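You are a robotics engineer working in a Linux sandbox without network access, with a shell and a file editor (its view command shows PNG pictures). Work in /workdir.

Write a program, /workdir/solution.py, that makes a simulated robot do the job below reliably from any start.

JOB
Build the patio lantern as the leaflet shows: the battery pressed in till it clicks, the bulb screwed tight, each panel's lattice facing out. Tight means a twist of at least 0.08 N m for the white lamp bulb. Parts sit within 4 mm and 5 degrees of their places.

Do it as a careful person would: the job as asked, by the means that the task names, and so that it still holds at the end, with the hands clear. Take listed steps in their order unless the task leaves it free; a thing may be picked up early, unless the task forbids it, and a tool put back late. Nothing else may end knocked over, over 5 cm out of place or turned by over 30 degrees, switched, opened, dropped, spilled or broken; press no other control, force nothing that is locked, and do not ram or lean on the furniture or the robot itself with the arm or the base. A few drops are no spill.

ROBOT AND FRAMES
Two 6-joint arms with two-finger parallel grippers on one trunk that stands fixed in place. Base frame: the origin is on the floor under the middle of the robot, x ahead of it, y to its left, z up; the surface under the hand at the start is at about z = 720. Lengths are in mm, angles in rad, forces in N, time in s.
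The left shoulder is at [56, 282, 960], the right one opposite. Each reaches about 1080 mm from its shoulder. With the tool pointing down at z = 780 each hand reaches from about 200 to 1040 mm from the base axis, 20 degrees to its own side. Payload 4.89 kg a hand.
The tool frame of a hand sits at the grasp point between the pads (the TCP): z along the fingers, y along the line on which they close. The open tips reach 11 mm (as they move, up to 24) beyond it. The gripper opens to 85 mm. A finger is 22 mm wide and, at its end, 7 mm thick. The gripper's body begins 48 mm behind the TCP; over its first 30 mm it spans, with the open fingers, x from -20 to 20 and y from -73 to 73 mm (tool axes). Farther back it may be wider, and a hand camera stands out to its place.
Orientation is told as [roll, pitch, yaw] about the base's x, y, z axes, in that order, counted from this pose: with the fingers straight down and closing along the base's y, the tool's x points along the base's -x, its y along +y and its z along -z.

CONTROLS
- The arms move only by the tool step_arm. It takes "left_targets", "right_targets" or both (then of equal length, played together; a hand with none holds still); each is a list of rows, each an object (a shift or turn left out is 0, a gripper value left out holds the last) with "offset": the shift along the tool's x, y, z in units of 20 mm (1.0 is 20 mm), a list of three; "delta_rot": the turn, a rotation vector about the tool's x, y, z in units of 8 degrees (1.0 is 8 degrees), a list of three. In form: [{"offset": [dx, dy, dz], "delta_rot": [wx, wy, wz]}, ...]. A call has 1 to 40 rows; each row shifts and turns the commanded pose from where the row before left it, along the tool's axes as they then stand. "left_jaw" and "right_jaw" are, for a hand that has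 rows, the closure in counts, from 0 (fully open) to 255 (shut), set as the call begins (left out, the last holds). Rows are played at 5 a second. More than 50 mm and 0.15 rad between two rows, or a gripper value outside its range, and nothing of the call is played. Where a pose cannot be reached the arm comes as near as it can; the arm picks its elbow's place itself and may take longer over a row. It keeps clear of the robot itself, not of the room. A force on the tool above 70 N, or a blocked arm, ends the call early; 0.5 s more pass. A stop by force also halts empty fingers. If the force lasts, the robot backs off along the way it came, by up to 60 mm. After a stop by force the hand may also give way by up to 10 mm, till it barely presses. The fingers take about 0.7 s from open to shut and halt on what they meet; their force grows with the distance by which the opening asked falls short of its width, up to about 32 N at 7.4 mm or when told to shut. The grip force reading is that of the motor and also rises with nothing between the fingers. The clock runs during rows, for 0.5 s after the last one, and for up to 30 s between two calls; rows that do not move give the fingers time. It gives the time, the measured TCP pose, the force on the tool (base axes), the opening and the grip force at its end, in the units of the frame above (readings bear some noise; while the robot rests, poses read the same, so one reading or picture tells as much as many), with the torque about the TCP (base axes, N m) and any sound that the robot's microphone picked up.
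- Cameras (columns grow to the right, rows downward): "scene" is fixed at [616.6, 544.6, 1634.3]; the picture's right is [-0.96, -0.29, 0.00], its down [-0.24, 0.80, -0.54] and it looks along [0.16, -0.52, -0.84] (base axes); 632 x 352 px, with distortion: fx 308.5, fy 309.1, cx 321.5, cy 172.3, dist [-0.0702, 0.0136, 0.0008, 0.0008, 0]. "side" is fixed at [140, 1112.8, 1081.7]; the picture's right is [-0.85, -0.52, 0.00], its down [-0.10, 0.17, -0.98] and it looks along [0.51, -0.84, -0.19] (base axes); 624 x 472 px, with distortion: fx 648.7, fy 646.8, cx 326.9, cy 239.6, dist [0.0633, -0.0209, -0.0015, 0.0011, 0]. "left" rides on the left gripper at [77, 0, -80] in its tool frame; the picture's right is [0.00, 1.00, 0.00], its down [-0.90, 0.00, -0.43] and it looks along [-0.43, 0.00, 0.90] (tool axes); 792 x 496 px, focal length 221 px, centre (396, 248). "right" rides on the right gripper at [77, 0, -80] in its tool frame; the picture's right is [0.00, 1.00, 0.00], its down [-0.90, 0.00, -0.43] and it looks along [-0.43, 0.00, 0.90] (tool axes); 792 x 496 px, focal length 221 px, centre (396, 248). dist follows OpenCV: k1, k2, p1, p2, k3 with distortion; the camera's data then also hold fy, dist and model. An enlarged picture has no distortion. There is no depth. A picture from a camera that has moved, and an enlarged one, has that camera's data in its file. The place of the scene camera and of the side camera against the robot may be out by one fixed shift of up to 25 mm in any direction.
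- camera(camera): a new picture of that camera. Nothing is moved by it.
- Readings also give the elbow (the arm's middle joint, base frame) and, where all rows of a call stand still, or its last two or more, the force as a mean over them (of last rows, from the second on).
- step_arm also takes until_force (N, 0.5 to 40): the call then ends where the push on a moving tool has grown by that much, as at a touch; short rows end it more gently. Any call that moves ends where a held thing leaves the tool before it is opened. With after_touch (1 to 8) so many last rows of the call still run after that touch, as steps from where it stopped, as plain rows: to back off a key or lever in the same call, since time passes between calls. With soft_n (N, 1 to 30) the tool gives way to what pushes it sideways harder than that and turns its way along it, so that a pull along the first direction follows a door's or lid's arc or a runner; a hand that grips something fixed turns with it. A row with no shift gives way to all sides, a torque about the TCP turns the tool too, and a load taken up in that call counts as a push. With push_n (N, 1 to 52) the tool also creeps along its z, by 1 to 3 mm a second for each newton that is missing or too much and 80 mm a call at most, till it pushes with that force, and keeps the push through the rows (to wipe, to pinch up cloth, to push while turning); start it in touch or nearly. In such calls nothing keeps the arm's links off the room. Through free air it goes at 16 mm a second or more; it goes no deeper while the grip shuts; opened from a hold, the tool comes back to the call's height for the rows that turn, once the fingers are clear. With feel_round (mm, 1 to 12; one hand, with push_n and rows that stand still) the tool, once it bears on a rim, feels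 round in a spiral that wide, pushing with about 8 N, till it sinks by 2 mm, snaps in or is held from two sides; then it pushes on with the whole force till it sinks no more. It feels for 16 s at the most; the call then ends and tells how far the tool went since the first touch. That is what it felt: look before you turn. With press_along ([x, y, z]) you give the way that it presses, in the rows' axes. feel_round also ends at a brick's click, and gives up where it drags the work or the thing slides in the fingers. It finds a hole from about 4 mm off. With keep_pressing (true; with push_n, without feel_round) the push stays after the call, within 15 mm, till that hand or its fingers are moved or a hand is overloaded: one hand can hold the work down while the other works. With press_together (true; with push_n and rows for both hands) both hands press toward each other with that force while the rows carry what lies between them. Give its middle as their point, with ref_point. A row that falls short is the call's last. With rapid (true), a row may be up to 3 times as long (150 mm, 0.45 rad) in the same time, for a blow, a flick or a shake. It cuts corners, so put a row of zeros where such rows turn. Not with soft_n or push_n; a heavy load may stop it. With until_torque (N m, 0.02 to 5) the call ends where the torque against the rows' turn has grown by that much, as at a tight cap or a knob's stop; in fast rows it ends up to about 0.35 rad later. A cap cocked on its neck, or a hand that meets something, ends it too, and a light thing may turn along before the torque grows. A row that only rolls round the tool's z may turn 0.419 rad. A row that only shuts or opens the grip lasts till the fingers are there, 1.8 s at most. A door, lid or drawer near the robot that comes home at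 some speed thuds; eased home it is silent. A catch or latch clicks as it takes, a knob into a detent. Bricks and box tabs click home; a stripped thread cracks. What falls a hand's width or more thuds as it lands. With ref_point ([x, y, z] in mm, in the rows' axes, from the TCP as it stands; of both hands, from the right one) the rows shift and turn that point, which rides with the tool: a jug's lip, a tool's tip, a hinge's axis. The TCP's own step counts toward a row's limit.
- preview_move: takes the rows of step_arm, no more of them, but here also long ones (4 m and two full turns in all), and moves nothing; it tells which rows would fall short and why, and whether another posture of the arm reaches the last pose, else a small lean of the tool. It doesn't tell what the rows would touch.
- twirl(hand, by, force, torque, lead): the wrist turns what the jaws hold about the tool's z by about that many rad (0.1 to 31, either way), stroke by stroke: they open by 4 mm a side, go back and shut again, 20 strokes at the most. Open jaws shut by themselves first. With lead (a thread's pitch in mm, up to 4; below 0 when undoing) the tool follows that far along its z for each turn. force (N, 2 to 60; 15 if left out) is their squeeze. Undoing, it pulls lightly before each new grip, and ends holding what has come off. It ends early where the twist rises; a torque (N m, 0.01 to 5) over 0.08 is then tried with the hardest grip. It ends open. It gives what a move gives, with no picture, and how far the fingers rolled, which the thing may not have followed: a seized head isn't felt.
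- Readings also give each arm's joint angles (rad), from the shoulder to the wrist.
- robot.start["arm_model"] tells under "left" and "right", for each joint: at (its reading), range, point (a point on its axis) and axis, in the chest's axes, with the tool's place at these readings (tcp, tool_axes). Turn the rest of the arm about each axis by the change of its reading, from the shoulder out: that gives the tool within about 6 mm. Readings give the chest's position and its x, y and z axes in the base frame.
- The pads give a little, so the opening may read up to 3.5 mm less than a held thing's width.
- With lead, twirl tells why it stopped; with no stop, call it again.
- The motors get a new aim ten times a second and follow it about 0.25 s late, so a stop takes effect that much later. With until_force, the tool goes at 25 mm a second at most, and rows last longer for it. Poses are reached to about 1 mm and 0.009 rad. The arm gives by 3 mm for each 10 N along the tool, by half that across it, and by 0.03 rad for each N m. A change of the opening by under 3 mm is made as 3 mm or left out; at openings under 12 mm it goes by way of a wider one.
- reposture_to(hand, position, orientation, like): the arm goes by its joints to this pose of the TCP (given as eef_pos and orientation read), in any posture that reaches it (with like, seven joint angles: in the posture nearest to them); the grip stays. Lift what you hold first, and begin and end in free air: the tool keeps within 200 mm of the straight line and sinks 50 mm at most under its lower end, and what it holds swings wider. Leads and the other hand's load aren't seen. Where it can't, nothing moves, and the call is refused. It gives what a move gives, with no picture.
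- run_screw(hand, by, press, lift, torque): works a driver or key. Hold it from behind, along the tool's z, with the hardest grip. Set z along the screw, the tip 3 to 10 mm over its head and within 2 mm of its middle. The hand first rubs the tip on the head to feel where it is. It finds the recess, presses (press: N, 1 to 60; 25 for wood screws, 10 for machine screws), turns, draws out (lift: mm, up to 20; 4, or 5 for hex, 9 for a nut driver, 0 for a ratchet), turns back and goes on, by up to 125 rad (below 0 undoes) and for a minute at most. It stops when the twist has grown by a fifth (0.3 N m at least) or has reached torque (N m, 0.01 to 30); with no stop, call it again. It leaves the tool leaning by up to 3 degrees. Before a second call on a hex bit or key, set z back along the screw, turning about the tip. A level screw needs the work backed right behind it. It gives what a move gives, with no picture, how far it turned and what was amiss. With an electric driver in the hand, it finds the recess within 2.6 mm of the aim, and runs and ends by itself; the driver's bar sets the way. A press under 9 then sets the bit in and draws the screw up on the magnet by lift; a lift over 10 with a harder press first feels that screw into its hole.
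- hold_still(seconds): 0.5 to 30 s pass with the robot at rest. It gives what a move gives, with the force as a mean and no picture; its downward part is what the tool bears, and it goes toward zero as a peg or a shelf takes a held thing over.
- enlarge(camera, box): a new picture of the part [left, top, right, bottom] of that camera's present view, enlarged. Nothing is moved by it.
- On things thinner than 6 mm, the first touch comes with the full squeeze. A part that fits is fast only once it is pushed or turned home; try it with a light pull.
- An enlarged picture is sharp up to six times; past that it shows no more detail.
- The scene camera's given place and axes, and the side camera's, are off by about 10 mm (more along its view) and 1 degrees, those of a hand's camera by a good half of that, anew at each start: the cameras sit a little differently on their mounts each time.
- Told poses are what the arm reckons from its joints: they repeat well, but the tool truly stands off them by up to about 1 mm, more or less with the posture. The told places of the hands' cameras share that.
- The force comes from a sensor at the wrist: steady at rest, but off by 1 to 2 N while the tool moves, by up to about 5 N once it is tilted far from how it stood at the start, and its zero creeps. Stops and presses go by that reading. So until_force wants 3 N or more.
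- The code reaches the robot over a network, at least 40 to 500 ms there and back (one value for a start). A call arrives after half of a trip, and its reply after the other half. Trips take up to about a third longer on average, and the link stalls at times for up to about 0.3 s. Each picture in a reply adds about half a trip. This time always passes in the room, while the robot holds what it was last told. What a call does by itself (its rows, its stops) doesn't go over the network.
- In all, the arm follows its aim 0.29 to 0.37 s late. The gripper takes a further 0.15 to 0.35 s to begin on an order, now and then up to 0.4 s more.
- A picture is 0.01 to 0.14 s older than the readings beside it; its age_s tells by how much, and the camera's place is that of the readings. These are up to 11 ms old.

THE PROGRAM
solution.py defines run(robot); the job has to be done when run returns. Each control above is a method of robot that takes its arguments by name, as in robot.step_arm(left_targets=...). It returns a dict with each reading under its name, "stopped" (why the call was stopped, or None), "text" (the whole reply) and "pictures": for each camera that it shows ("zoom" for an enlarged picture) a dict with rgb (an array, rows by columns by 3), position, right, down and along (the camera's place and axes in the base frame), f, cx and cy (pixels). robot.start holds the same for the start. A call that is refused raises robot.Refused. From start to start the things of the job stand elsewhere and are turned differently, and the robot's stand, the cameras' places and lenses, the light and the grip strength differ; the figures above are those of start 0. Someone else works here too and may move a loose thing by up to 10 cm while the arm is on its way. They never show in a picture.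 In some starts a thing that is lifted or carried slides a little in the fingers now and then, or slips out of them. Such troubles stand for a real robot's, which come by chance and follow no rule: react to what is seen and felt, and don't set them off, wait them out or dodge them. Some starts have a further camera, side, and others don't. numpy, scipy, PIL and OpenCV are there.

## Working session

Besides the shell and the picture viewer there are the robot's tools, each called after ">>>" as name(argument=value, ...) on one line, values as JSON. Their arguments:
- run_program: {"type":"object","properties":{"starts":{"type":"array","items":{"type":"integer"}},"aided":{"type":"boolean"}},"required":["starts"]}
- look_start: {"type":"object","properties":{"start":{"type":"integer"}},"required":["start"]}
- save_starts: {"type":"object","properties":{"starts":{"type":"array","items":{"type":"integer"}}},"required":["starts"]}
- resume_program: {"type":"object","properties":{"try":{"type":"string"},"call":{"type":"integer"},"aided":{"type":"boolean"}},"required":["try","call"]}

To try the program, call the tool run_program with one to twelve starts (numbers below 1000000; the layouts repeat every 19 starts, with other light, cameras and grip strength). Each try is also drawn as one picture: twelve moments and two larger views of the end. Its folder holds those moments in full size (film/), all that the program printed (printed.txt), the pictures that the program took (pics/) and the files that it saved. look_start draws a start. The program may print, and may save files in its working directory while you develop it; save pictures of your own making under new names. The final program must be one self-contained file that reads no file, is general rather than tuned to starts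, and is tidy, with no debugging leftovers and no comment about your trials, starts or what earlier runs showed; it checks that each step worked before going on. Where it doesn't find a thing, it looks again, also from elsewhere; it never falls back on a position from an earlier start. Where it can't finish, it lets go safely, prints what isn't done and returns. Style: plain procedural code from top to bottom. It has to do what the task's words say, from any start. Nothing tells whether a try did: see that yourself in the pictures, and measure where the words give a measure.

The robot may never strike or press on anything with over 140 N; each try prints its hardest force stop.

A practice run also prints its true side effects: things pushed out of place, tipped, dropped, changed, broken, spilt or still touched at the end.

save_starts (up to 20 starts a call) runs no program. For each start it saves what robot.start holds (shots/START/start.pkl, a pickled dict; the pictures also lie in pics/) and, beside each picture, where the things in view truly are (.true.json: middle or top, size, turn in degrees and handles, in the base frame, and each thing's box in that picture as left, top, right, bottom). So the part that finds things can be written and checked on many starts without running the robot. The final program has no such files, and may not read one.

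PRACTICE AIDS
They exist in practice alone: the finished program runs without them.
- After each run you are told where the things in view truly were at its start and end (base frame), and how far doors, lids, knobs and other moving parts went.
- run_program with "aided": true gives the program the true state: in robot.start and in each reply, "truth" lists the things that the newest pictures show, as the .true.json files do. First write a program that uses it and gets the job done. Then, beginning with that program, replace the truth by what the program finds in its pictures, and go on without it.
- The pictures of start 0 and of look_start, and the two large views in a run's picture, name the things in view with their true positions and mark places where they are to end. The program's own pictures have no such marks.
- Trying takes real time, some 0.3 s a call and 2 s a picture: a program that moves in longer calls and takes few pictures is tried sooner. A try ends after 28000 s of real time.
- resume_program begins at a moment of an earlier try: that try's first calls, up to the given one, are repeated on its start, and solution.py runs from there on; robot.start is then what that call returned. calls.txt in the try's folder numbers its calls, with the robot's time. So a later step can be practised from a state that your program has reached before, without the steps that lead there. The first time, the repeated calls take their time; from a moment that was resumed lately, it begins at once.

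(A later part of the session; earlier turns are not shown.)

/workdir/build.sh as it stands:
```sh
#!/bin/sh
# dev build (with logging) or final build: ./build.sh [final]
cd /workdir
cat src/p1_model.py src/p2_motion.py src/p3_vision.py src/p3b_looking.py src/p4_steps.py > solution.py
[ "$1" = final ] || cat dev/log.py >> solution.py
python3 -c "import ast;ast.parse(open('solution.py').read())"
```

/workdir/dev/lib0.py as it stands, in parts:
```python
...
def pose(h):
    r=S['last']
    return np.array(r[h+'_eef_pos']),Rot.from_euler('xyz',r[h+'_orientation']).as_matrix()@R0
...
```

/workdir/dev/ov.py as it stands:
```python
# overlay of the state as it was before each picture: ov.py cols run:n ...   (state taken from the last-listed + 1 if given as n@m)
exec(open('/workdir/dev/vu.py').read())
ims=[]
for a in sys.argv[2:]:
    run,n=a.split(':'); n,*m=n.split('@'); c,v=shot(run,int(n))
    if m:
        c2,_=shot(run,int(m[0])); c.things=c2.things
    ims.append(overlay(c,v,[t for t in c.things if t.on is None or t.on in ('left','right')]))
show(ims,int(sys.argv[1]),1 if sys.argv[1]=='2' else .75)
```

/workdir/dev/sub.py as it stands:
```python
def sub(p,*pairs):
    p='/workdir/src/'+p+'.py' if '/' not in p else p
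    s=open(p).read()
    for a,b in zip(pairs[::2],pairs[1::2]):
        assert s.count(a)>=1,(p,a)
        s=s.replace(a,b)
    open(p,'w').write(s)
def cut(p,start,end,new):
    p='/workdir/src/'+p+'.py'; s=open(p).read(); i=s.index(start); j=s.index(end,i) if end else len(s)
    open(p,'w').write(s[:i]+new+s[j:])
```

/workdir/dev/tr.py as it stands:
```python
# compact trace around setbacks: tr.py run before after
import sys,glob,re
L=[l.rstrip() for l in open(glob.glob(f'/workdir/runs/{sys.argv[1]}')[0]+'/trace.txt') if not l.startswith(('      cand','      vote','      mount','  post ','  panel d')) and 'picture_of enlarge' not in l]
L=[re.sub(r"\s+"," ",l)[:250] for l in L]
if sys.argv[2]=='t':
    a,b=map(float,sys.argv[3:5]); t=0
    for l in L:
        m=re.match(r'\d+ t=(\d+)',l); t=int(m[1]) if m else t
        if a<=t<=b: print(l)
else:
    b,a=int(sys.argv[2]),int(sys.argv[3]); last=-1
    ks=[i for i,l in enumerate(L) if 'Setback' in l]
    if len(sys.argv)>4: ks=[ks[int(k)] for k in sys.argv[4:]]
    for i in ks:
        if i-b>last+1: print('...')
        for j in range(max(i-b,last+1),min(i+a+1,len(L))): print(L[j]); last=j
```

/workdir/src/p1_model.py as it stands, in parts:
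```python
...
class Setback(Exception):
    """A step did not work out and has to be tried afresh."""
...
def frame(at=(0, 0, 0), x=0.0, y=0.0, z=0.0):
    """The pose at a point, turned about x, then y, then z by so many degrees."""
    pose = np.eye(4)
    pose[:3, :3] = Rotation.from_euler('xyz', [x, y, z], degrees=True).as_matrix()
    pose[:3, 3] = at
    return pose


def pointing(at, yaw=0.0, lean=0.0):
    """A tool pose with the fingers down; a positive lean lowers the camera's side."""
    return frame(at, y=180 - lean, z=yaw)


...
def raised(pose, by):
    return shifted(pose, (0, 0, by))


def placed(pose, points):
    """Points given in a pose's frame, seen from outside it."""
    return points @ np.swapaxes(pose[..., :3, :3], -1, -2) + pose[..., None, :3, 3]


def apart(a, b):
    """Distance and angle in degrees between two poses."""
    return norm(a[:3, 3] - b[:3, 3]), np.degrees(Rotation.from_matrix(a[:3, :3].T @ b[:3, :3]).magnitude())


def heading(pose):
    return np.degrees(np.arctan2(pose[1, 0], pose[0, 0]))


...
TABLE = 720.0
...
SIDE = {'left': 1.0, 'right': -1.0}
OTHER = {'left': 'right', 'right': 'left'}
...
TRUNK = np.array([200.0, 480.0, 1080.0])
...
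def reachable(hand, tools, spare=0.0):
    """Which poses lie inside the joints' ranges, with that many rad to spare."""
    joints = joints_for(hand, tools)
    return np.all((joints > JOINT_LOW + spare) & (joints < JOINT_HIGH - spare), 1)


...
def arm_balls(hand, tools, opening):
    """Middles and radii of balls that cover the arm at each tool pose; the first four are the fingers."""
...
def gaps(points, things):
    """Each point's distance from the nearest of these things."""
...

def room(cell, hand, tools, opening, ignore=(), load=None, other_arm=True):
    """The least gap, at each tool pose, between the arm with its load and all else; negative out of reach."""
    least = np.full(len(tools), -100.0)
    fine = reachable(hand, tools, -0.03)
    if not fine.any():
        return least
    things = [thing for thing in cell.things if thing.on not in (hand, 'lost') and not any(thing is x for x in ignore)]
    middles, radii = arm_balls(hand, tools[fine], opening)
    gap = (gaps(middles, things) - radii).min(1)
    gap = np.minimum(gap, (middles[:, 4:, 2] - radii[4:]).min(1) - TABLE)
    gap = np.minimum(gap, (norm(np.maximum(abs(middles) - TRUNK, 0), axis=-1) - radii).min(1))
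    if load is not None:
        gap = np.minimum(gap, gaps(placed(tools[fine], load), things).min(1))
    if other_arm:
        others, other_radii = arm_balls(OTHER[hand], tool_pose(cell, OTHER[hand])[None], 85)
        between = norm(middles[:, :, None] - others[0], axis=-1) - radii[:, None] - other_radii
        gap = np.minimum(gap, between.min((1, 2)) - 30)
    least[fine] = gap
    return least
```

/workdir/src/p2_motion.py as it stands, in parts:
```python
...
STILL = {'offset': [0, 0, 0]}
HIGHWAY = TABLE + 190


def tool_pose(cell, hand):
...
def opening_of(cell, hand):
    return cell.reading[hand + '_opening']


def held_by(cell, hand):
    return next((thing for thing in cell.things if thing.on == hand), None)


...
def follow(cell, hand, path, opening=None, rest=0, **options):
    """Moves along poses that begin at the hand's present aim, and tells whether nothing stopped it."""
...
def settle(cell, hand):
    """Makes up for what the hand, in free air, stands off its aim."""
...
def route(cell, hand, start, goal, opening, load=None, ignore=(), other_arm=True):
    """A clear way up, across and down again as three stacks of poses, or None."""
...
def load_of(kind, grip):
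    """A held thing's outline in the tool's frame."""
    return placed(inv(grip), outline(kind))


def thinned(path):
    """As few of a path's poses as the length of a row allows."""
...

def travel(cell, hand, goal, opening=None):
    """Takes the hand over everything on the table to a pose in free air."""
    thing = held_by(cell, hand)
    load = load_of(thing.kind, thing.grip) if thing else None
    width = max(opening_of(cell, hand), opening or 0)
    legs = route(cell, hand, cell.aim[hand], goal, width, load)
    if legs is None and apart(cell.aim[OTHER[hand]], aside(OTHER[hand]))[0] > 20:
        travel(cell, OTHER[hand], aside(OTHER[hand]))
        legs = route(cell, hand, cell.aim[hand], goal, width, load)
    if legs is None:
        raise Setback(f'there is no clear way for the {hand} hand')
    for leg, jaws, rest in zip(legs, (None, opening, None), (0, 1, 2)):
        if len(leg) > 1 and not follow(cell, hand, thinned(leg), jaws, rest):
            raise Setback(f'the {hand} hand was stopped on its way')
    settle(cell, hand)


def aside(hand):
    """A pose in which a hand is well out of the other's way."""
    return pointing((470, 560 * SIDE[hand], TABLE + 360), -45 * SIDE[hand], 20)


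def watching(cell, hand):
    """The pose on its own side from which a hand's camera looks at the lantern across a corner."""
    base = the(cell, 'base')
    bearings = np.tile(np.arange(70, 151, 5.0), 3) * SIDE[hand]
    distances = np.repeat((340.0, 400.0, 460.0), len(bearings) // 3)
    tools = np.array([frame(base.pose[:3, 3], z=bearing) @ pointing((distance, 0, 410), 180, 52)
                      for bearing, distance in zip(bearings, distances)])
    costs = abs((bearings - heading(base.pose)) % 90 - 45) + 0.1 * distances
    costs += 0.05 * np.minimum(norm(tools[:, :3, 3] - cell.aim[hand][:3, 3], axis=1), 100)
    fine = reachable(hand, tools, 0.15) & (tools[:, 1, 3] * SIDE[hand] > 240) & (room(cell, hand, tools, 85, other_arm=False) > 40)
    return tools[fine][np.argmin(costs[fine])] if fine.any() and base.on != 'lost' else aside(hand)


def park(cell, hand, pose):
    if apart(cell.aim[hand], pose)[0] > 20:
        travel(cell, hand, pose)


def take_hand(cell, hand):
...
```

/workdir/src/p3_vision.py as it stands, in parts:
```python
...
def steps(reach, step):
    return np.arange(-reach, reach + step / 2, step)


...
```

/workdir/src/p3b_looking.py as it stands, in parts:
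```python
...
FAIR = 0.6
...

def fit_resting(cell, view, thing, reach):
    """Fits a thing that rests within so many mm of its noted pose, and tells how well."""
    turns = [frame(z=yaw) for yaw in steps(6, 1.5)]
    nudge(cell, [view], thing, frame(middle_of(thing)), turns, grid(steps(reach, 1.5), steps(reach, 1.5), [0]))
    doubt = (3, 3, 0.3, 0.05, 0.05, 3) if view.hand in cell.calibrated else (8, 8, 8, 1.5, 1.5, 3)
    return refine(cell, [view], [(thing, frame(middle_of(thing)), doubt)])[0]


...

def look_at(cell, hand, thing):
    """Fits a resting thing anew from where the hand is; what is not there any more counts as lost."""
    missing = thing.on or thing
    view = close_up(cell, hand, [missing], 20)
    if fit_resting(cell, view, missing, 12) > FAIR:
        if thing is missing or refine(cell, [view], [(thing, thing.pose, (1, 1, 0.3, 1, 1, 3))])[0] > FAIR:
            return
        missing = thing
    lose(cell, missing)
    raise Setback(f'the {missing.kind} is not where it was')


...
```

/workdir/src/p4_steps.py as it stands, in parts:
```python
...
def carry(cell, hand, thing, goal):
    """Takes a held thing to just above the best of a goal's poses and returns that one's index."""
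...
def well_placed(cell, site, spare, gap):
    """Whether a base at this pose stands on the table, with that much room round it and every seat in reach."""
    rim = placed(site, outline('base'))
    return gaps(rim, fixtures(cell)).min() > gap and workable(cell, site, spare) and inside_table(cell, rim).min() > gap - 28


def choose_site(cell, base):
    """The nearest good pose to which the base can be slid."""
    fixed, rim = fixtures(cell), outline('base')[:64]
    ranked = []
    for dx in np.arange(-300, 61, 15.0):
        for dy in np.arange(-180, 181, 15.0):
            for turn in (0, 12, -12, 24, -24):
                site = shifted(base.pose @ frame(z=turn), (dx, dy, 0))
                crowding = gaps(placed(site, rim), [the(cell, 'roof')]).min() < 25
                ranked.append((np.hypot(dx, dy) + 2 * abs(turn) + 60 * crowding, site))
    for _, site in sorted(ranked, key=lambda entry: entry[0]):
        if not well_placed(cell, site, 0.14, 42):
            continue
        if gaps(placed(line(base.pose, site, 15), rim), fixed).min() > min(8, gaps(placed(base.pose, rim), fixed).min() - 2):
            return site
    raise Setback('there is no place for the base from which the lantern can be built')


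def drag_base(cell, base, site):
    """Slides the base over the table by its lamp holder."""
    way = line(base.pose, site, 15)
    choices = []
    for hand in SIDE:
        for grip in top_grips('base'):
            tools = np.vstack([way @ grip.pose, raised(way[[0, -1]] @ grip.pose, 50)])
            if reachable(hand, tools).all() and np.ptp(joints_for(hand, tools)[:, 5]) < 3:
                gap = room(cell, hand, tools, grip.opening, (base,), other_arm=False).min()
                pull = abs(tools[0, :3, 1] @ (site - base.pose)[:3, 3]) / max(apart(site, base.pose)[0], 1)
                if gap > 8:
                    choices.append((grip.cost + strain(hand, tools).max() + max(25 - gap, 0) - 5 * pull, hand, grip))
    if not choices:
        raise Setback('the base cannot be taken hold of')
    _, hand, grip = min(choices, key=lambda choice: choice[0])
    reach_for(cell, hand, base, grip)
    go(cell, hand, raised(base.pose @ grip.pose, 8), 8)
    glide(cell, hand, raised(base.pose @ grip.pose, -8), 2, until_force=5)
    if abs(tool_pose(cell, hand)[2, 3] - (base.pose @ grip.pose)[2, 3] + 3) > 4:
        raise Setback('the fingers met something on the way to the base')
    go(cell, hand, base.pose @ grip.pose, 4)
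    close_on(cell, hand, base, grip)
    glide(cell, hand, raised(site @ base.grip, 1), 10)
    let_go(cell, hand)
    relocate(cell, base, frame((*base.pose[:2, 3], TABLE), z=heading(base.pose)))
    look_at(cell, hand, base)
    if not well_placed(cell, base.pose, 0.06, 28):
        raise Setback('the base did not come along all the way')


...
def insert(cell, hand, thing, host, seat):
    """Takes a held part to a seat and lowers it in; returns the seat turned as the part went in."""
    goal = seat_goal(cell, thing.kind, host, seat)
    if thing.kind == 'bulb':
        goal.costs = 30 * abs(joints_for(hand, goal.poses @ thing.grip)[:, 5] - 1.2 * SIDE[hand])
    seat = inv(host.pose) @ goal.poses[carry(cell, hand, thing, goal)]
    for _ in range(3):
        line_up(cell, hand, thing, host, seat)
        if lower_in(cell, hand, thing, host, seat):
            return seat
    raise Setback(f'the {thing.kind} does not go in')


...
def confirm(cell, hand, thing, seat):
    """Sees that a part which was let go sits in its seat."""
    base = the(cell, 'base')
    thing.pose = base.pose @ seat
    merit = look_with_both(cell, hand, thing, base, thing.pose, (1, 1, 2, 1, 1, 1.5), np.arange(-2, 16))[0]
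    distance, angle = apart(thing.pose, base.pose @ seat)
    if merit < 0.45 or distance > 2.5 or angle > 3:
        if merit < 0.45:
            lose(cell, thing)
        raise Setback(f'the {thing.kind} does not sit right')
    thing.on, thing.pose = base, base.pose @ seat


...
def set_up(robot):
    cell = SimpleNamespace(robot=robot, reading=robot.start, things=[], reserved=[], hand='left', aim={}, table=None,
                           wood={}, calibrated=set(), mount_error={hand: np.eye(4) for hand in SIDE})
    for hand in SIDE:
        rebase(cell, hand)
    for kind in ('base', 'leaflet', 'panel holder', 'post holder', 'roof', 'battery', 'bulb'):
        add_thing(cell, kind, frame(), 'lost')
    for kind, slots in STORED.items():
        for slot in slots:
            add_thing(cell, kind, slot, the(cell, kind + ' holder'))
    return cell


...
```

```bash
cd /workdir && python3 - <<'E'
exec(open('/workdir/dev/sub.py').read())
cut('p1_model','def room(cell',None,'''def between_arms(hand, tools, other_tool):
    """The gap between the two arms for each pose of one hand."""
    middles, radii = arm_balls(hand, tools, 85)
    others, other_radii = arm_balls(OTHER[hand], other_tool[None], 85)
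    return (norm(middles[:, :, None] - others[0], axis=-1) - radii[:, None] - other_radii).min((1, 2))


def room(cell, hand, tools, opening, ignore=(), load=None, other_arm=True):
    """The least gap, at each tool pose, between the arm with its load and all else; negative out of reach."""
    least = np.full(len(tools), -100.0)
    fine = reachable(hand, tools, -0.03)
    if not fine.any():
        return least
    things = [thing for thing in cell.things if thing.on not in (hand, 'lost') and not any(thing is x for x in ignore)]
    middles, radii = arm_balls(hand, tools[fine], opening)
    gap = (gaps(middles, things) - radii).min(1)
    gap = np.minimum(gap, (middles[:, 4:, 2] - radii[4:]).min(1) - TABLE)
    gap = np.minimum(gap, (norm(np.maximum(abs(middles) - TRUNK, 0), axis=-1) - radii).min(1))
    if load is not None:
        gap = np.minimum(gap, gaps(placed(tools[fine], load), things).min(1))
    if other_arm:
        gap = np.minimum(gap, between_arms(hand, tools[fine], cell.aim[OTHER[hand]]) - 30)
    least[fine] = gap
    return least
''')
cut('p2_motion','def travel(cell',None,'''def travel(cell, hand, goal, opening=None):
    """Takes the hand over everything on the table to a pose in free air."""
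    thing, other = held_by(cell, hand), OTHER[hand]
    load = load_of(thing.kind, thing.grip) if thing else None
    width = max(opening_of(cell, hand), opening or 0)
    if hand == cell.watcher:
        cell.watcher = None
    legs = route(cell, hand, cell.aim[hand], goal, width, load)
    crowded = other == cell.watcher and not between_arms(hand, goal[None], cell.aim[other])[0] > 70
    if (legs is None or crowded) and goal is not PARKING[hand]:
        park(cell, other)
        legs = route(cell, hand, cell.aim[hand], goal, width, load)
    if legs is None:
        raise Setback(f'there is no clear way for the {hand} hand')
    for leg, jaws, rest in zip(legs, (None, opening, None), (0, 1, 2)):
        if len(leg) > 1 and not follow(cell, hand, thinned(leg), jaws, rest):
            raise Setback(f'the {hand} hand was stopped on its way')
    settle(cell, hand)


def park(cell, hand):
    if apart(cell.aim[hand], PARKING[hand])[0] > 20:
        travel(cell, hand, PARKING[hand])


def take_hand(cell, hand):
    """Makes this the working hand and gets the other out of its way."""
    cell.hand = hand
    if cell.watcher != OTHER[hand]:
        park(cell, OTHER[hand])


def post_watcher(cell, host, depth):
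    """Has the idle hand look at a thing across its corner, clear of the working arm on its way down so far."""
    hand, working = OTHER[cell.hand], cell.aim[cell.hand]
    bearings, distances = [values.ravel() for values in np.meshgrid(np.arange(70, 151, 5.0) * SIDE[hand], (340, 410, 500, 620))]
    tools = np.array([frame(host.pose[:3, 3], z=bearing) @ pointing((distance, 0, 410), 180, 35 + distance / 20)
                      for bearing, distance in zip(bearings, distances)])
    costs = abs((bearings - heading(host.pose)) % 90 - 45) + 0.1 * distances
    costs += 0.15 * np.minimum(norm(tools[:, :3, 3] - cell.aim[hand][:3, 3], axis=1), 80)
    fine = reachable(hand, tools, 0.15) & (tools[:, 1, 3] * SIDE[hand] > 200) & (room(cell, hand, tools, 85) > 50)
    fine &= between_arms(hand, tools, raised(working, -depth)) > 80
    for i in np.argsort(costs):
        if fine[i] and route(cell, hand, cell.aim[hand], tools[i], 85):
            if apart(cell.aim[hand], tools[i])[0] > 20:
                travel(cell, hand, tools[i])
            cell.watcher = hand
            return
''')
sub('p2_motion',"HIGHWAY = TABLE + 190\n","HIGHWAY = TABLE + 190\nPARKING = {hand: pointing((470, 540 * side, TABLE + 360), -45 * side, 20) for hand, side in SIDE.items()}\n")
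sub('p4_steps',"""    seat = inv(host.pose) @ goal.poses[carry(cell, hand, thing, goal)]
""","""    seat = inv(host.pose) @ goal.poses[carry(cell, hand, thing, goal)]
    post_watcher(cell, host, goal.hover)
""","hand='left', aim={},","hand='left', watcher=None, aim={},",
"""        if not well_placed(cell, site, 0.14, 42):
            continue""","""        if not all(well_placed(cell, site @ frame(z=turn), 0.14, 42) for turn in (0, 6, -6)):
            continue""",
"""    look_at(cell, hand, base)
    if not well_placed""","""    look_at(cell, hand, base, 25)
    if not well_placed""")
sub('p3b_looking','''def fit_resting(cell, view, thing, reach):
    """Fits a thing that rests within so many mm of its noted pose, and tells how well."""
    turns = [frame(z=yaw) for yaw in steps(6, 1.5)]''','''def fit_resting(cell, view, thing, reach, swing=6):
    """Fits a thing that rests within so many mm and degrees of its noted pose, and tells how well."""
    turns = [frame(z=yaw) for yaw in steps(swing, 1.5)]''',
"def look_at(cell, hand, thing):","def look_at(cell, hand, thing, swing=6):","if fit_resting(cell, view, missing, 12) > FAIR:","if fit_resting(cell, view, missing, 12, swing) > FAIR:")
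sub('p4_steps',"look_at(cell, hand, base, 25)","look_at(cell, hand, base, 24)")
sub('p4_steps',"""    if merit < 0.45 or distance > 2.5 or angle > 3:""","""    if merit < 0.45 or distance > 3 or angle > 3:""",
"(1, 1, 2, 1, 1, 1.5), np.arange(-2, 16))[0]","(0.5, 0.5, 2, 0.5, 0.5, 1), np.arange(-2, 16))[0]")
E
./build.sh
```

```text
(no output)
```

>>> run_program(starts=[7,3,9,11], aided=true)

```text
start 7: the program ran to its end; ended at 503 s after 226 calls; force stops 0; side effects: none; picture: runs/015_start7/film.png
truly, at the start (base frame, mm): lantern base middle [799.0, 32.0, 743.0], turned 75.0 degrees; grooved post middle [793.0, -128.0, 808.0], turned -89.0 degrees; grooved post middle [795.0, -190.0, 808.0], turned -89.0 degrees; grooved post middle [796.0, -252.0, 808.0], turned -89.0 degrees; grooved post middle [798.0, -314.0, 808.0], turned -89.0 degrees; lattice panel middle [727.0, 389.0, 797.0], turned 15.0 degrees; lattice panel middle [743.0, 331.0, 797.0], turned 15.0 degrees; lattice panel middle [758.0, 273.0, 797.0], turned 15.0 degrees; lattice panel middle [774.0, 215.0, 797.0], turned 15.0 degrees; lantern roof middle [636.0, -300.0, 748.0], turned -103.0 degrees; green battery pack middle [579.0, 300.0, 731.0], turned -33.0 degrees; white lamp bulb middle [582.0, 420.0, 738.0], turned 61.0 degrees; post holder middle [796.0, -221.0, 737.0], turned 1.0 degrees; panel holder middle [749.0, 306.0, 734.0], turned 15.0 degrees
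truly, at the end (base frame, mm): lantern base middle [770.0, 43.0, 743.0], turned 90.0 degrees; grooved post middle [793.0, -128.0, 808.0], turned -89.0 degrees; grooved post middle [795.0, -190.0, 808.0], turned -89.0 degrees; grooved post middle [796.0, -252.0, 808.0], turned -89.0 degrees; grooved post middle [798.0, -314.0, 808.0], turned -89.0 degrees; lattice panel middle [727.0, 389.0, 797.0], turned 15.0 degrees; lattice panel middle [743.0, 331.0, 797.0], turned 15.0 degrees; lattice panel middle [758.0, 273.0, 797.0], turned 15.0 degrees; lattice panel middle [774.0, 215.0, 797.0], turned 15.0 degrees; lantern roof middle [636.0, -300.0, 748.0], turned -103.0 degrees; green battery pack middle [802.0, 43.0, 752.0], turned 90.0 degrees; white lamp bulb middle [758.0, 43.0, 793.0], turned 60.0 degrees
Setback: the bulb does not sit right.
Setback: the bulb is not where it was.
Setback: the bulb is not where it was.
Setback: the bulb could not be stood up.
Setback: the bulb could not be stood up.
Setback: the bulb could not be stood up.
Not fitted: bulb, post, post, post, post, panel, panel, panel, panel, roof.

start 3: the program ran to its end; ended at 960 s after 495 calls; force stops 1, the hardest at 100 N; side effects: lantern roof is still touched; picture: runs/015_start3/film.png
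truly, at the start (base frame, mm): lantern base middle [754.0, 47.0, 743.0], turned 86.0 degrees; grooved post middle [857.0, -158.0, 808.0], turned -81.0 degrees; grooved post middle [867.0, -220.0, 808.0], turned -81.0 degrees; grooved post middle [876.0, -281.0, 808.0], turned -81.0 degrees; grooved post middle [885.0, -342.0, 808.0], turned -81.0 degrees; lattice panel middle [880.0, 432.0, 797.0], turned -4.0 degrees; lattice panel middle [876.0, 372.0, 797.0], turned -4.0 degrees; lattice panel middle [872.0, 312.0, 797.0], turned -4.0 degrees; lattice panel middle [868.0, 252.0, 797.0], turned -4.0 degrees; lantern roof middle [675.0, -254.0, 748.0], turned -112.0 degrees; green battery pack middle [705.0, 482.0, 731.0], turned -21.0 degrees; white lamp bulb middle [745.0, 398.0, 738.0], turned -50.0 degrees; post holder middle [871.0, -250.0, 737.0], turned 9.0 degrees
truly, at the end (base frame, mm): lantern base middle [751.0, 33.0, 743.0], turned 91.0 degrees; grooved post middle [809.0, -25.0, 812.0], turned -179.0 degrees; grooved post middle [808.0, 92.0, 812.0], turned 1.0 degrees; grooved post middle [693.0, -26.0, 812.0], turned 1.0 degrees; grooved post middle [692.0, 90.0, 812.0], turned -89.0 degrees; lattice panel middle [693.0, 32.0, 819.0], turned -89.0 degrees; lattice panel middle [750.0, 91.0, 819.0], turned -179.0 degrees; lattice panel middle [752.0, -25.0, 819.0], turned 1.0 degrees; lattice panel middle [809.0, 35.0, 819.0], turned 91.0 degrees; lantern roof middle [476.0, -534.0, 1055.0], turned -45.0 degrees; green battery pack middle [783.0, 33.0, 752.0], turned 91.0 degrees; white lamp bulb middle [739.0, 33.0, 793.0], turned -18.0 degrees
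Setback: the battery is not where it was.
Setback: the roof could not be lined up.
Setback: the base is not where it was.
Setback: the roof could not be lined up.
Setback: the base is not where it was.
Setback: the roof could not be lined up.
Setback: the base is not where it was.
Setback: the right hand was stopped on its way.
Not fitted: roof.

start 9: the program ran to its end; ended at 1209 s after 629 calls; force stops 1, the hardest at 70 N; side effects: lantern roof is still touched; picture: runs/015_start9/film.png
truly, at the start (base frame, mm): lantern base middle [918.0, -27.0, 743.0], turned 161.0 degrees; grooved post middle [874.0, -212.0, 808.0], turned -69.0 degrees; grooved post middle [897.0, -270.0, 808.0], turned -69.0 degrees; grooved post middle [919.0, -328.0, 808.0], turned -69.0 degrees; grooved post middle [941.0, -386.0, 808.0], turned -69.0 degrees; lattice panel middle [864.0, 385.0, 797.0], turned 8.0 degrees; lattice panel middle [872.0, 326.0, 797.0], turned 8.0 degrees; lattice panel middle [880.0, 266.0, 797.0], turned 8.0 degrees; lattice panel middle [888.0, 207.0, 797.0], turned 8.0 degrees; lantern roof middle [687.0, -89.0, 748.0], turned 113.0 degrees; green battery pack middle [660.0, 106.0, 731.0], turned -19.0 degrees; white lamp bulb middle [672.0, 332.0, 738.0], turned 118.0 degrees; panel holder middle [876.0, 300.0, 734.0], turned 8.0 degrees
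truly, at the end (base frame, mm): lantern base middle [765.0, 37.0, 743.0], turned 129.0 degrees; grooved post middle [847.0, 28.0, 812.0], turned 39.0 degrees; grooved post middle [774.0, 119.0, 812.0], turned 39.0 degrees; grooved post middle [756.0, -44.0, 812.0], turned 39.0 degrees; grooved post middle [684.0, 46.0, 812.0], turned -52.0 degrees; lattice panel middle [721.0, 1.0, 819.0], turned -51.0 degrees; lattice panel middle [730.0, 83.0, 819.0], turned -141.0 degrees; lattice panel middle [802.0, -8.0, 819.0], turned 39.0 degrees; lattice panel middle [811.0, 73.0, 819.0], turned 129.0 degrees; lantern roof middle [477.0, -533.0, 1054.0], turned 135.0 degrees; green battery pack middle [790.0, 57.0, 752.0], turned -51.0 degrees; white lamp bulb middle [756.0, 30.0, 793.0], turned 21.0 degrees
Setback: the base slipped out of the fingers.
Setback: the bulb is not where it was.
Setback: the panel does not sit right.
Setback: the panel does not sit right.
Setback: the panel does not sit right.
Setback: the roof could not be lined up.
Setback: the base is not where it was.
Setback: the roof could not be lined up.
Setback: the base is not where it was.
Setback: the roof could not be lined up.
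Setback: the base is not where it was.
Setback: the right hand was stopped on its way.
Not fitted: roof.

start 11: the program ran to its end; ended at 1004 s after 479 calls; force stops 0; side effects: none; picture: runs/015_start11/film.png
truly, at the start (base frame, mm): lantern base middle [745.0, 39.0, 743.0], turned 169.0 degrees; grooved post middle [719.0, -167.0, 808.0], turned -73.0 degrees; grooved post middle [738.0, -226.0, 808.0], turned -73.0 degrees; grooved post middle [756.0, -285.0, 808.0], turned -73.0 degrees; grooved post middle [775.0, -344.0, 808.0], turned -73.0 degrees; lattice panel middle [729.0, 375.0, 797.0], turned -14.0 degrees; lattice panel middle [714.0, 317.0, 797.0], turned -14.0 degrees; lattice panel middle [700.0, 259.0, 797.0], turned -14.0 degrees; lattice panel middle [686.0, 201.0, 797.0], turned -14.0 degrees; lantern roof middle [569.0, -266.0, 748.0], turned 87.0 degrees; green battery pack middle [548.0, 427.0, 731.0], turned 4.0 degrees; white lamp bulb middle [456.0, 314.0, 738.0], turned 44.0 degrees; panel holder middle [708.0, 292.0, 734.0], turned -14.0 degrees; post holder middle [747.0, -255.0, 737.0], turned 17.0 degrees; leaflet middle [966.0, 89.0, 853.0], turned -91.0 degrees
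truly, at the end (base frame, mm): lantern base middle [745.0, 39.0, 743.0], turned 169.0 degrees; grooved post middle [812.0, 85.0, 812.0], turned -11.0 degrees; grooved post middle [790.0, -29.0, 812.0], turned -10.0 degrees; grooved post middle [698.0, 107.0, 812.0], turned -11.0 degrees; grooved post middle [676.0, -6.0, 812.0], turned -101.0 degrees; lattice panel middle [687.0, 51.0, 819.0], turned -101.0 degrees; lattice panel middle [733.0, -18.0, 819.0], turned -11.0 degrees; lattice panel middle [755.0, 97.0, 819.0], turned 169.0 degrees; lattice panel middle [801.0, 28.0, 819.0], turned 79.0 degrees; lantern roof middle [550.0, -419.0, 748.0], turned 60.0 degrees; green battery pack middle [751.0, 71.0, 752.0], turned -11.0 degrees; white lamp bulb middle [742.0, 28.0, 793.0], turned 59.0 degrees
Setback: the roof could not be lined up.
Setback: the base is not where it was.
Setback: the roof could not be lined up.
Setback: the roof could not be lined up.
Setback: the base is not where it was.
Setback: the roof could not be lined up.
Not fitted: roof.
```

```bash
cd /workdir; python3 dev/tr.py 015_start3 22 8 1 | cut -c1-200; echo ----; python3 dev/tr.py 015_start3 6 3 7 | cut -c1-230; echo ---; python3 dev/tr.py 015_start7 10 1 0 | cut -c1-200;  echo ---; python3 dev/tr.py 015_start9 4 1 0 2 3 | cut -c1-200
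```

```text
...
406 t=821 r reach_for/go/glide 2 [ 676.5 -254.5 813. ] F [-0.5 0.4 0. ] o 48.0
407 t=823 r install/pick_up/glide 8 {'until_force': 8} [ 676.9 -254.3 777.8] F [-0.4 0.9 0.3] o 48.0
408 t=825 r pick_up/close_on/set_jaws 2 {'right_jaw': 255} [ 676.9 -254.3 777.8] F [-0.7 0.9 0.5] o 24.0
409 t=827 r pick_up/go/glide 7 [ 676.5 -254.1 827.2] F [-0.2 0.3 -1.5] o 24.0 HELD roof d=[0.9 0.7 0.1] tilt=0/0
410 t=828 r insert/carry/travel 4 [ 676.8 -254.3 970.8] F [ 0. 0.5 -1.7] o 24.0 HELD roof d=[ 1.2 0.8 -0.3] tilt=0/0
411 t=831 r insert/carry/travel 10 [753. 34.3 969.5] F [ 0.7 0.5 -1.1] o 24.0 HELD roof d=[ 1.2 0.9 -0.6] tilt=0/0
412 t=834 l insert/post_watcher/travel 10 [ 513. 273.5 1130.5] F [ 0. 3.3 -2.3] o 26.0
 fit [413, 414] roof 0.94 d=[ 1. -0.4 -1.7] yaw=-0.2 tilt=0.1/0
 fit [413, 414] base 0.59 d=[-2.2 -3.2 1.1] yaw=0.1 tilt=0.2/0
415 t=836 r insert/line_up/glide 4 {'until_force': 5} [748.7 30.1 956.7] F [ 0.2 0.5 -1.5] o 24.0 HELD roof d=[ 1.5 0.5 -2.2] tilt=1/0
 fit [416, 417] roof 0.95 d=[ 1.4 -0.2 -2. ] yaw=0.3 tilt=0.4/1
 fit [416, 417] base 0.59 d=[-6.4 -8.1 0.9] yaw=-1.4 tilt=0.2/0
418 t=838 r insert/line_up/glide 3 {'until_force': 5} [744.7 25.4 956.2] F [-0.3 0.8 -1.3] o 24.0 HELD roof d=[ 1.1 0.6 -1.5] tilt=0/0
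 fit [419, 420] roof 0.94 d=[ 1.2 -0.7 -1.6] yaw=-0.2 tilt=0.1/0
 fit [419, 420] base 0.48 d=[-10.1 -11.4 0.9] yaw=-1.3 tilt=0.2/0
421 t=840 r insert/line_up/glide 3 {'until_force': 5} [740.7 22.4 956.1] F [-0.7 0.5 -1.7] o 24.0 HELD roof d=[ 1.4 -0.1 -1.7] tilt=1/1
 fit [422, 423] roof 0.95 d=[ 1.5 -0.3 -1.8] yaw=0.3 tilt=0.5/1
 fit [422, 423] base 0.55 d=[-16. -15. 0.6] yaw=-2.3 tilt=0.2/0
424 t=842 r insert/line_up/glide 3 {'until_force': 5} [734.6 19. 955.9] F [ 0.2 0.2 -1.5] o 24.0 HELD roof d=[ 1.1 0.4 -2. ] tilt=0/0
 fit [425, 426] roof 0.96 d=[ 0.8 -0.3 -2.1] yaw=-0.1 tilt=0.1/0
 fit [425, 426] base 0.55 d=[-19.4 -17.8 0.6] yaw=-2.4 tilt=0.2/0
427 t=844 r insert/line_up/glide 2 {'until_force': 5} [731.9 15.6 955.7] F [-0.4 -0.4 -1.4] o 24.0 HELD roof d=[ 1.3 1. -2.3] tilt=1/0
>>> Setback: the roof could not be lined up.
428 t=845 r get_clear 2 [732.4 15.7 991.9] F [-0.6 0.2 -0.8] o 24.0 HELD roof d=[ 0.9 0.8 -2.1] tilt=1/0
429 t=846 r insert/carry/travel 2 [731.9 16. 971.1] F [ 0. 0.3 -1.2] o 24.0 HELD roof d=[ 1.1 0.3 -1.9] tilt=0/0
 fit [430, 431] roof 0.95 d=[ 1.1 -0.2 -1.6] yaw=0.6 tilt=0.1/0
 fit [430, 431] base 0.42 d=[-23.9 -22.6 0.7] yaw=-2.7 tilt=0.2/0
>>> Setback: the base is not where it was.
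432 t=848 r get_clear 2 [ 731.8 15.5 1007.5] F [ 0.1 0.6 -1.2] o 24.0 HELD roof d=[ 1.1 0.7 -2.2] tilt=0/0
433 t=853 l find/man_lookout/travel 19 [ 621. 200.3 1230. ] F [ 0.1 1.6 -0.5] o 26.0
434 t=856 r find/man_lookout/travel 12 [ 619. -200.3 1229.6] F [-0.7 0.1 -1.5] o 24.0 HELD roof d=[ 1.5 0.4 -2.1] tilt=8/8
----
...
 fit [487, 488] roof 0.94 d=[ 1.5 -0.6 -2.1] yaw=0.7 tilt=0.2/0
 fit [487, 488] base 0.39 d=[-24.1 -21.3 0.3] yaw=-2.2 tilt=0.0/0
>>> Setback: the base is not where it was.
489 t=946 r get_clear 2 [ 731.7 16.5 1006.8] F [-0.2 0.7 -1.4] o 24.0 HELD roof d=[ 0.8 0.7 -2. ] tilt=0/0
490 t=948 r set_down/carry/travel 8 [701.4 30.9 973. ] F [-0.4 0.7 -1.1] o 24.0 HELD roof d=[ 0.7 0.2 -1.8] tilt=0/0
491 t=949 r set_down/carry/travel 7 [703.3 32.5 937.9] F [-3.1 0.3 6.2] o 24.0 HELD roof d=[-0.3 0.8 -4.9] tilt=8/4 ['stops so far: 1, the hardest at 100 N', 'stopped in row 4 (right hand): the force on the tool passed its limit a
>>> Setback: the right hand was stopped on its way.
492 t=952 l park/travel 10 [ 470.7 540.5 1080.7] F [-0.7 2.1 -0.3] o 26.0 ['stops so far: 1, the hardest at 100 N']
493 t=953 r park/travel 2 [703.6 31.9 994.3] F [-0.8 0.6 -1.5] o 24.0 HELD roof d=[-0.3 1.1 -4.5] tilt=7/3 ['stops so far: 1, the hardest at 100 N']
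494 t=959 r park/travel 23 [ 474.8 -541.8 1072.3] F [-1.1 0.6 -0.9] o 24.0 HELD roof d=[-1. 0.3 -4.9] tilt=24/20 ['stops so far: 1, the hardest at 100 N']
---
...
 fit [148, 149] base 0.94 d=[0.7 0. 1. ] yaw=-0.1 tilt=0.1/0
150 t=303 l insert/line_up/glide 2 {'until_force': 5} [758. 42.2 833.6] F [-0.1 0.3 -0.3] o 35.9 HELD bulb d=[0.2 0.3 1.2] tilt=1/0
151 t=305 l insert/lower_in/glide 9 {'until_force': 4} [758.2 42.6 820.7] F [0.5 0. 0.1] o 35.9 HELD bulb d=[0.6 0.3 1.3] tilt=0/0 ["stopped in row 8 (left hand): the force on the tool changed by as m
152 t=308 l install/screw_bulb 10 {'push_n': 6, 'until_torque': 0.15} [758.2 42. 819.9] F [ 0.1 -1.6 5.3] o 35.9 HELD bulb d=[1.2 0.2 0.5] tilt=0/1
153 t=368 l install/screw_bulb 0 {'hand': 'left', 'by': 25, 'lead': 1.75, 'torque': 0.15} [757.6 42.5 817.4] F [ 0.1 0.4 -0.9] o 53.2 ['fingers rolled: 14.486', 'strokes: 6']
154 t=396 l install/screw_bulb 0 {'hand': 'left', 'by': 25, 'lead': 1.75, 'torque': 0.15} [757.7 42.6 817.4] F [ 0.1 0.5 -0.3] o 53.2 ['fingers rolled: 2.426', 'strokes: 3', 'stopped: the twist at the
155 t=397 l install/let_go/set_jaws 2 {'left_jaw': 29} [757.7 42.7 817.4] F [ 0. 0.1 -0.4] o 75.3
156 t=399 l let_go/go/glide 5 [757.6 42.7 862.3] F [ 0.1 0.6 -0.5] o 75.3
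 fit [157, 158] bulb 0.41 d=[ 1.2 2.7 -0. ] yaw=0.0 tilt=0.2/0
 fit [157, 158] base 0.96 d=[ 0.9 -0. 0.8] yaw=-0.2 tilt=0.1/0
>>> Setback: the bulb does not sit right.
159 t=401 l get_clear 2 [757.5 43. 898.5] F [-0.3 0.8 -0.8] o 75.3
---
...
96 t=226 r place_base/drag_base/glide 8 {'until_force': 5} [911.4 -39.1 770.9] F [-0.2 0.6 2.8] o 58.4 ["stopped in row 8 (right hand): the force on the tool changed by as much as was asked; the comma
97 t=227 r drag_base/go/glide 2 [911.5 -39. 774. ] F [-0.1 0.3 0.4] o 58.4
98 t=229 r drag_base/close_on/set_jaws 2 {'right_jaw': 255} [911.6 -39.3 774.2] F [ 2.7 -1.1 0.9] o 39.9
99 t=234 r place_base/drag_base/glide 19 [741.5 24.5 775.7] F [1. 0. 1.3] o 0.0 HELD base d=[-38.6 -10.9 7.8] tilt=0/0 ['stopped in row 19 (right hand): the held thing left the tool; the commanded pos
>>> Setback: the base slipped out of the fingers.
100 t=236 r get_clear/set_jaws 2 {'right_jaw': 195} [741.3 24.4 775.9] F [-0.2 -0.3 1.8] o 19.9
...
393 t=850 l install/let_go/set_jaws 2 {'left_jaw': 176} [730.4 83.1 883. ] F [-0.9 0.7 0.9] o 26.0
394 t=852 l let_go/go/glide 5 [729.8 83.4 927.2] F [-0.8 0.4 0.6] o 26.0
 fit [395, 396] panel 0.97 d=[2.6 0.6 0.6] yaw=-0.3 tilt=0.2/0
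 fit [395, 396] base 0.92 d=[ 0.5 -1.1 0. ] yaw=-0.5 tilt=0.1/0
>>> Setback: the panel does not sit right.
397 t=854 l get_clear/set_jaws 2 {'left_jaw': 117} [729.8 83.4 927.1] F [-0.9 0.5 0.5] o 46.0
...
444 t=935 l install/let_go/set_jaws 2 {'left_jaw': 176} [720.9 0. 883.8] F [-0.8 0.7 1.2] o 26.0
445 t=936 l let_go/go/glide 5 [721.6 0.9 928.9] F [-1.6 0. 0.6] o 26.0
 fit [446, 447] panel 0.94 d=[-0.9 1.9 0.3] yaw=-0.2 tilt=0.1/0
 fit [446, 447] base 0.92 d=[ 1.4 -1.1 0.2] yaw=-0.6 tilt=0.1/0
>>> Setback: the panel does not sit right.
448 t=939 l get_clear/set_jaws 2 {'left_jaw': 117} [721.6 0.9 928.7] F [-1.3 0.1 0.7] o 46.0
```

```bash
cd /workdir && python3 dev/ov.py 2 015_start3:413 015_start3:414 015_start7:157 015_start7:158 015_start9:395 015_start9:396
```

```text
(no output)
```

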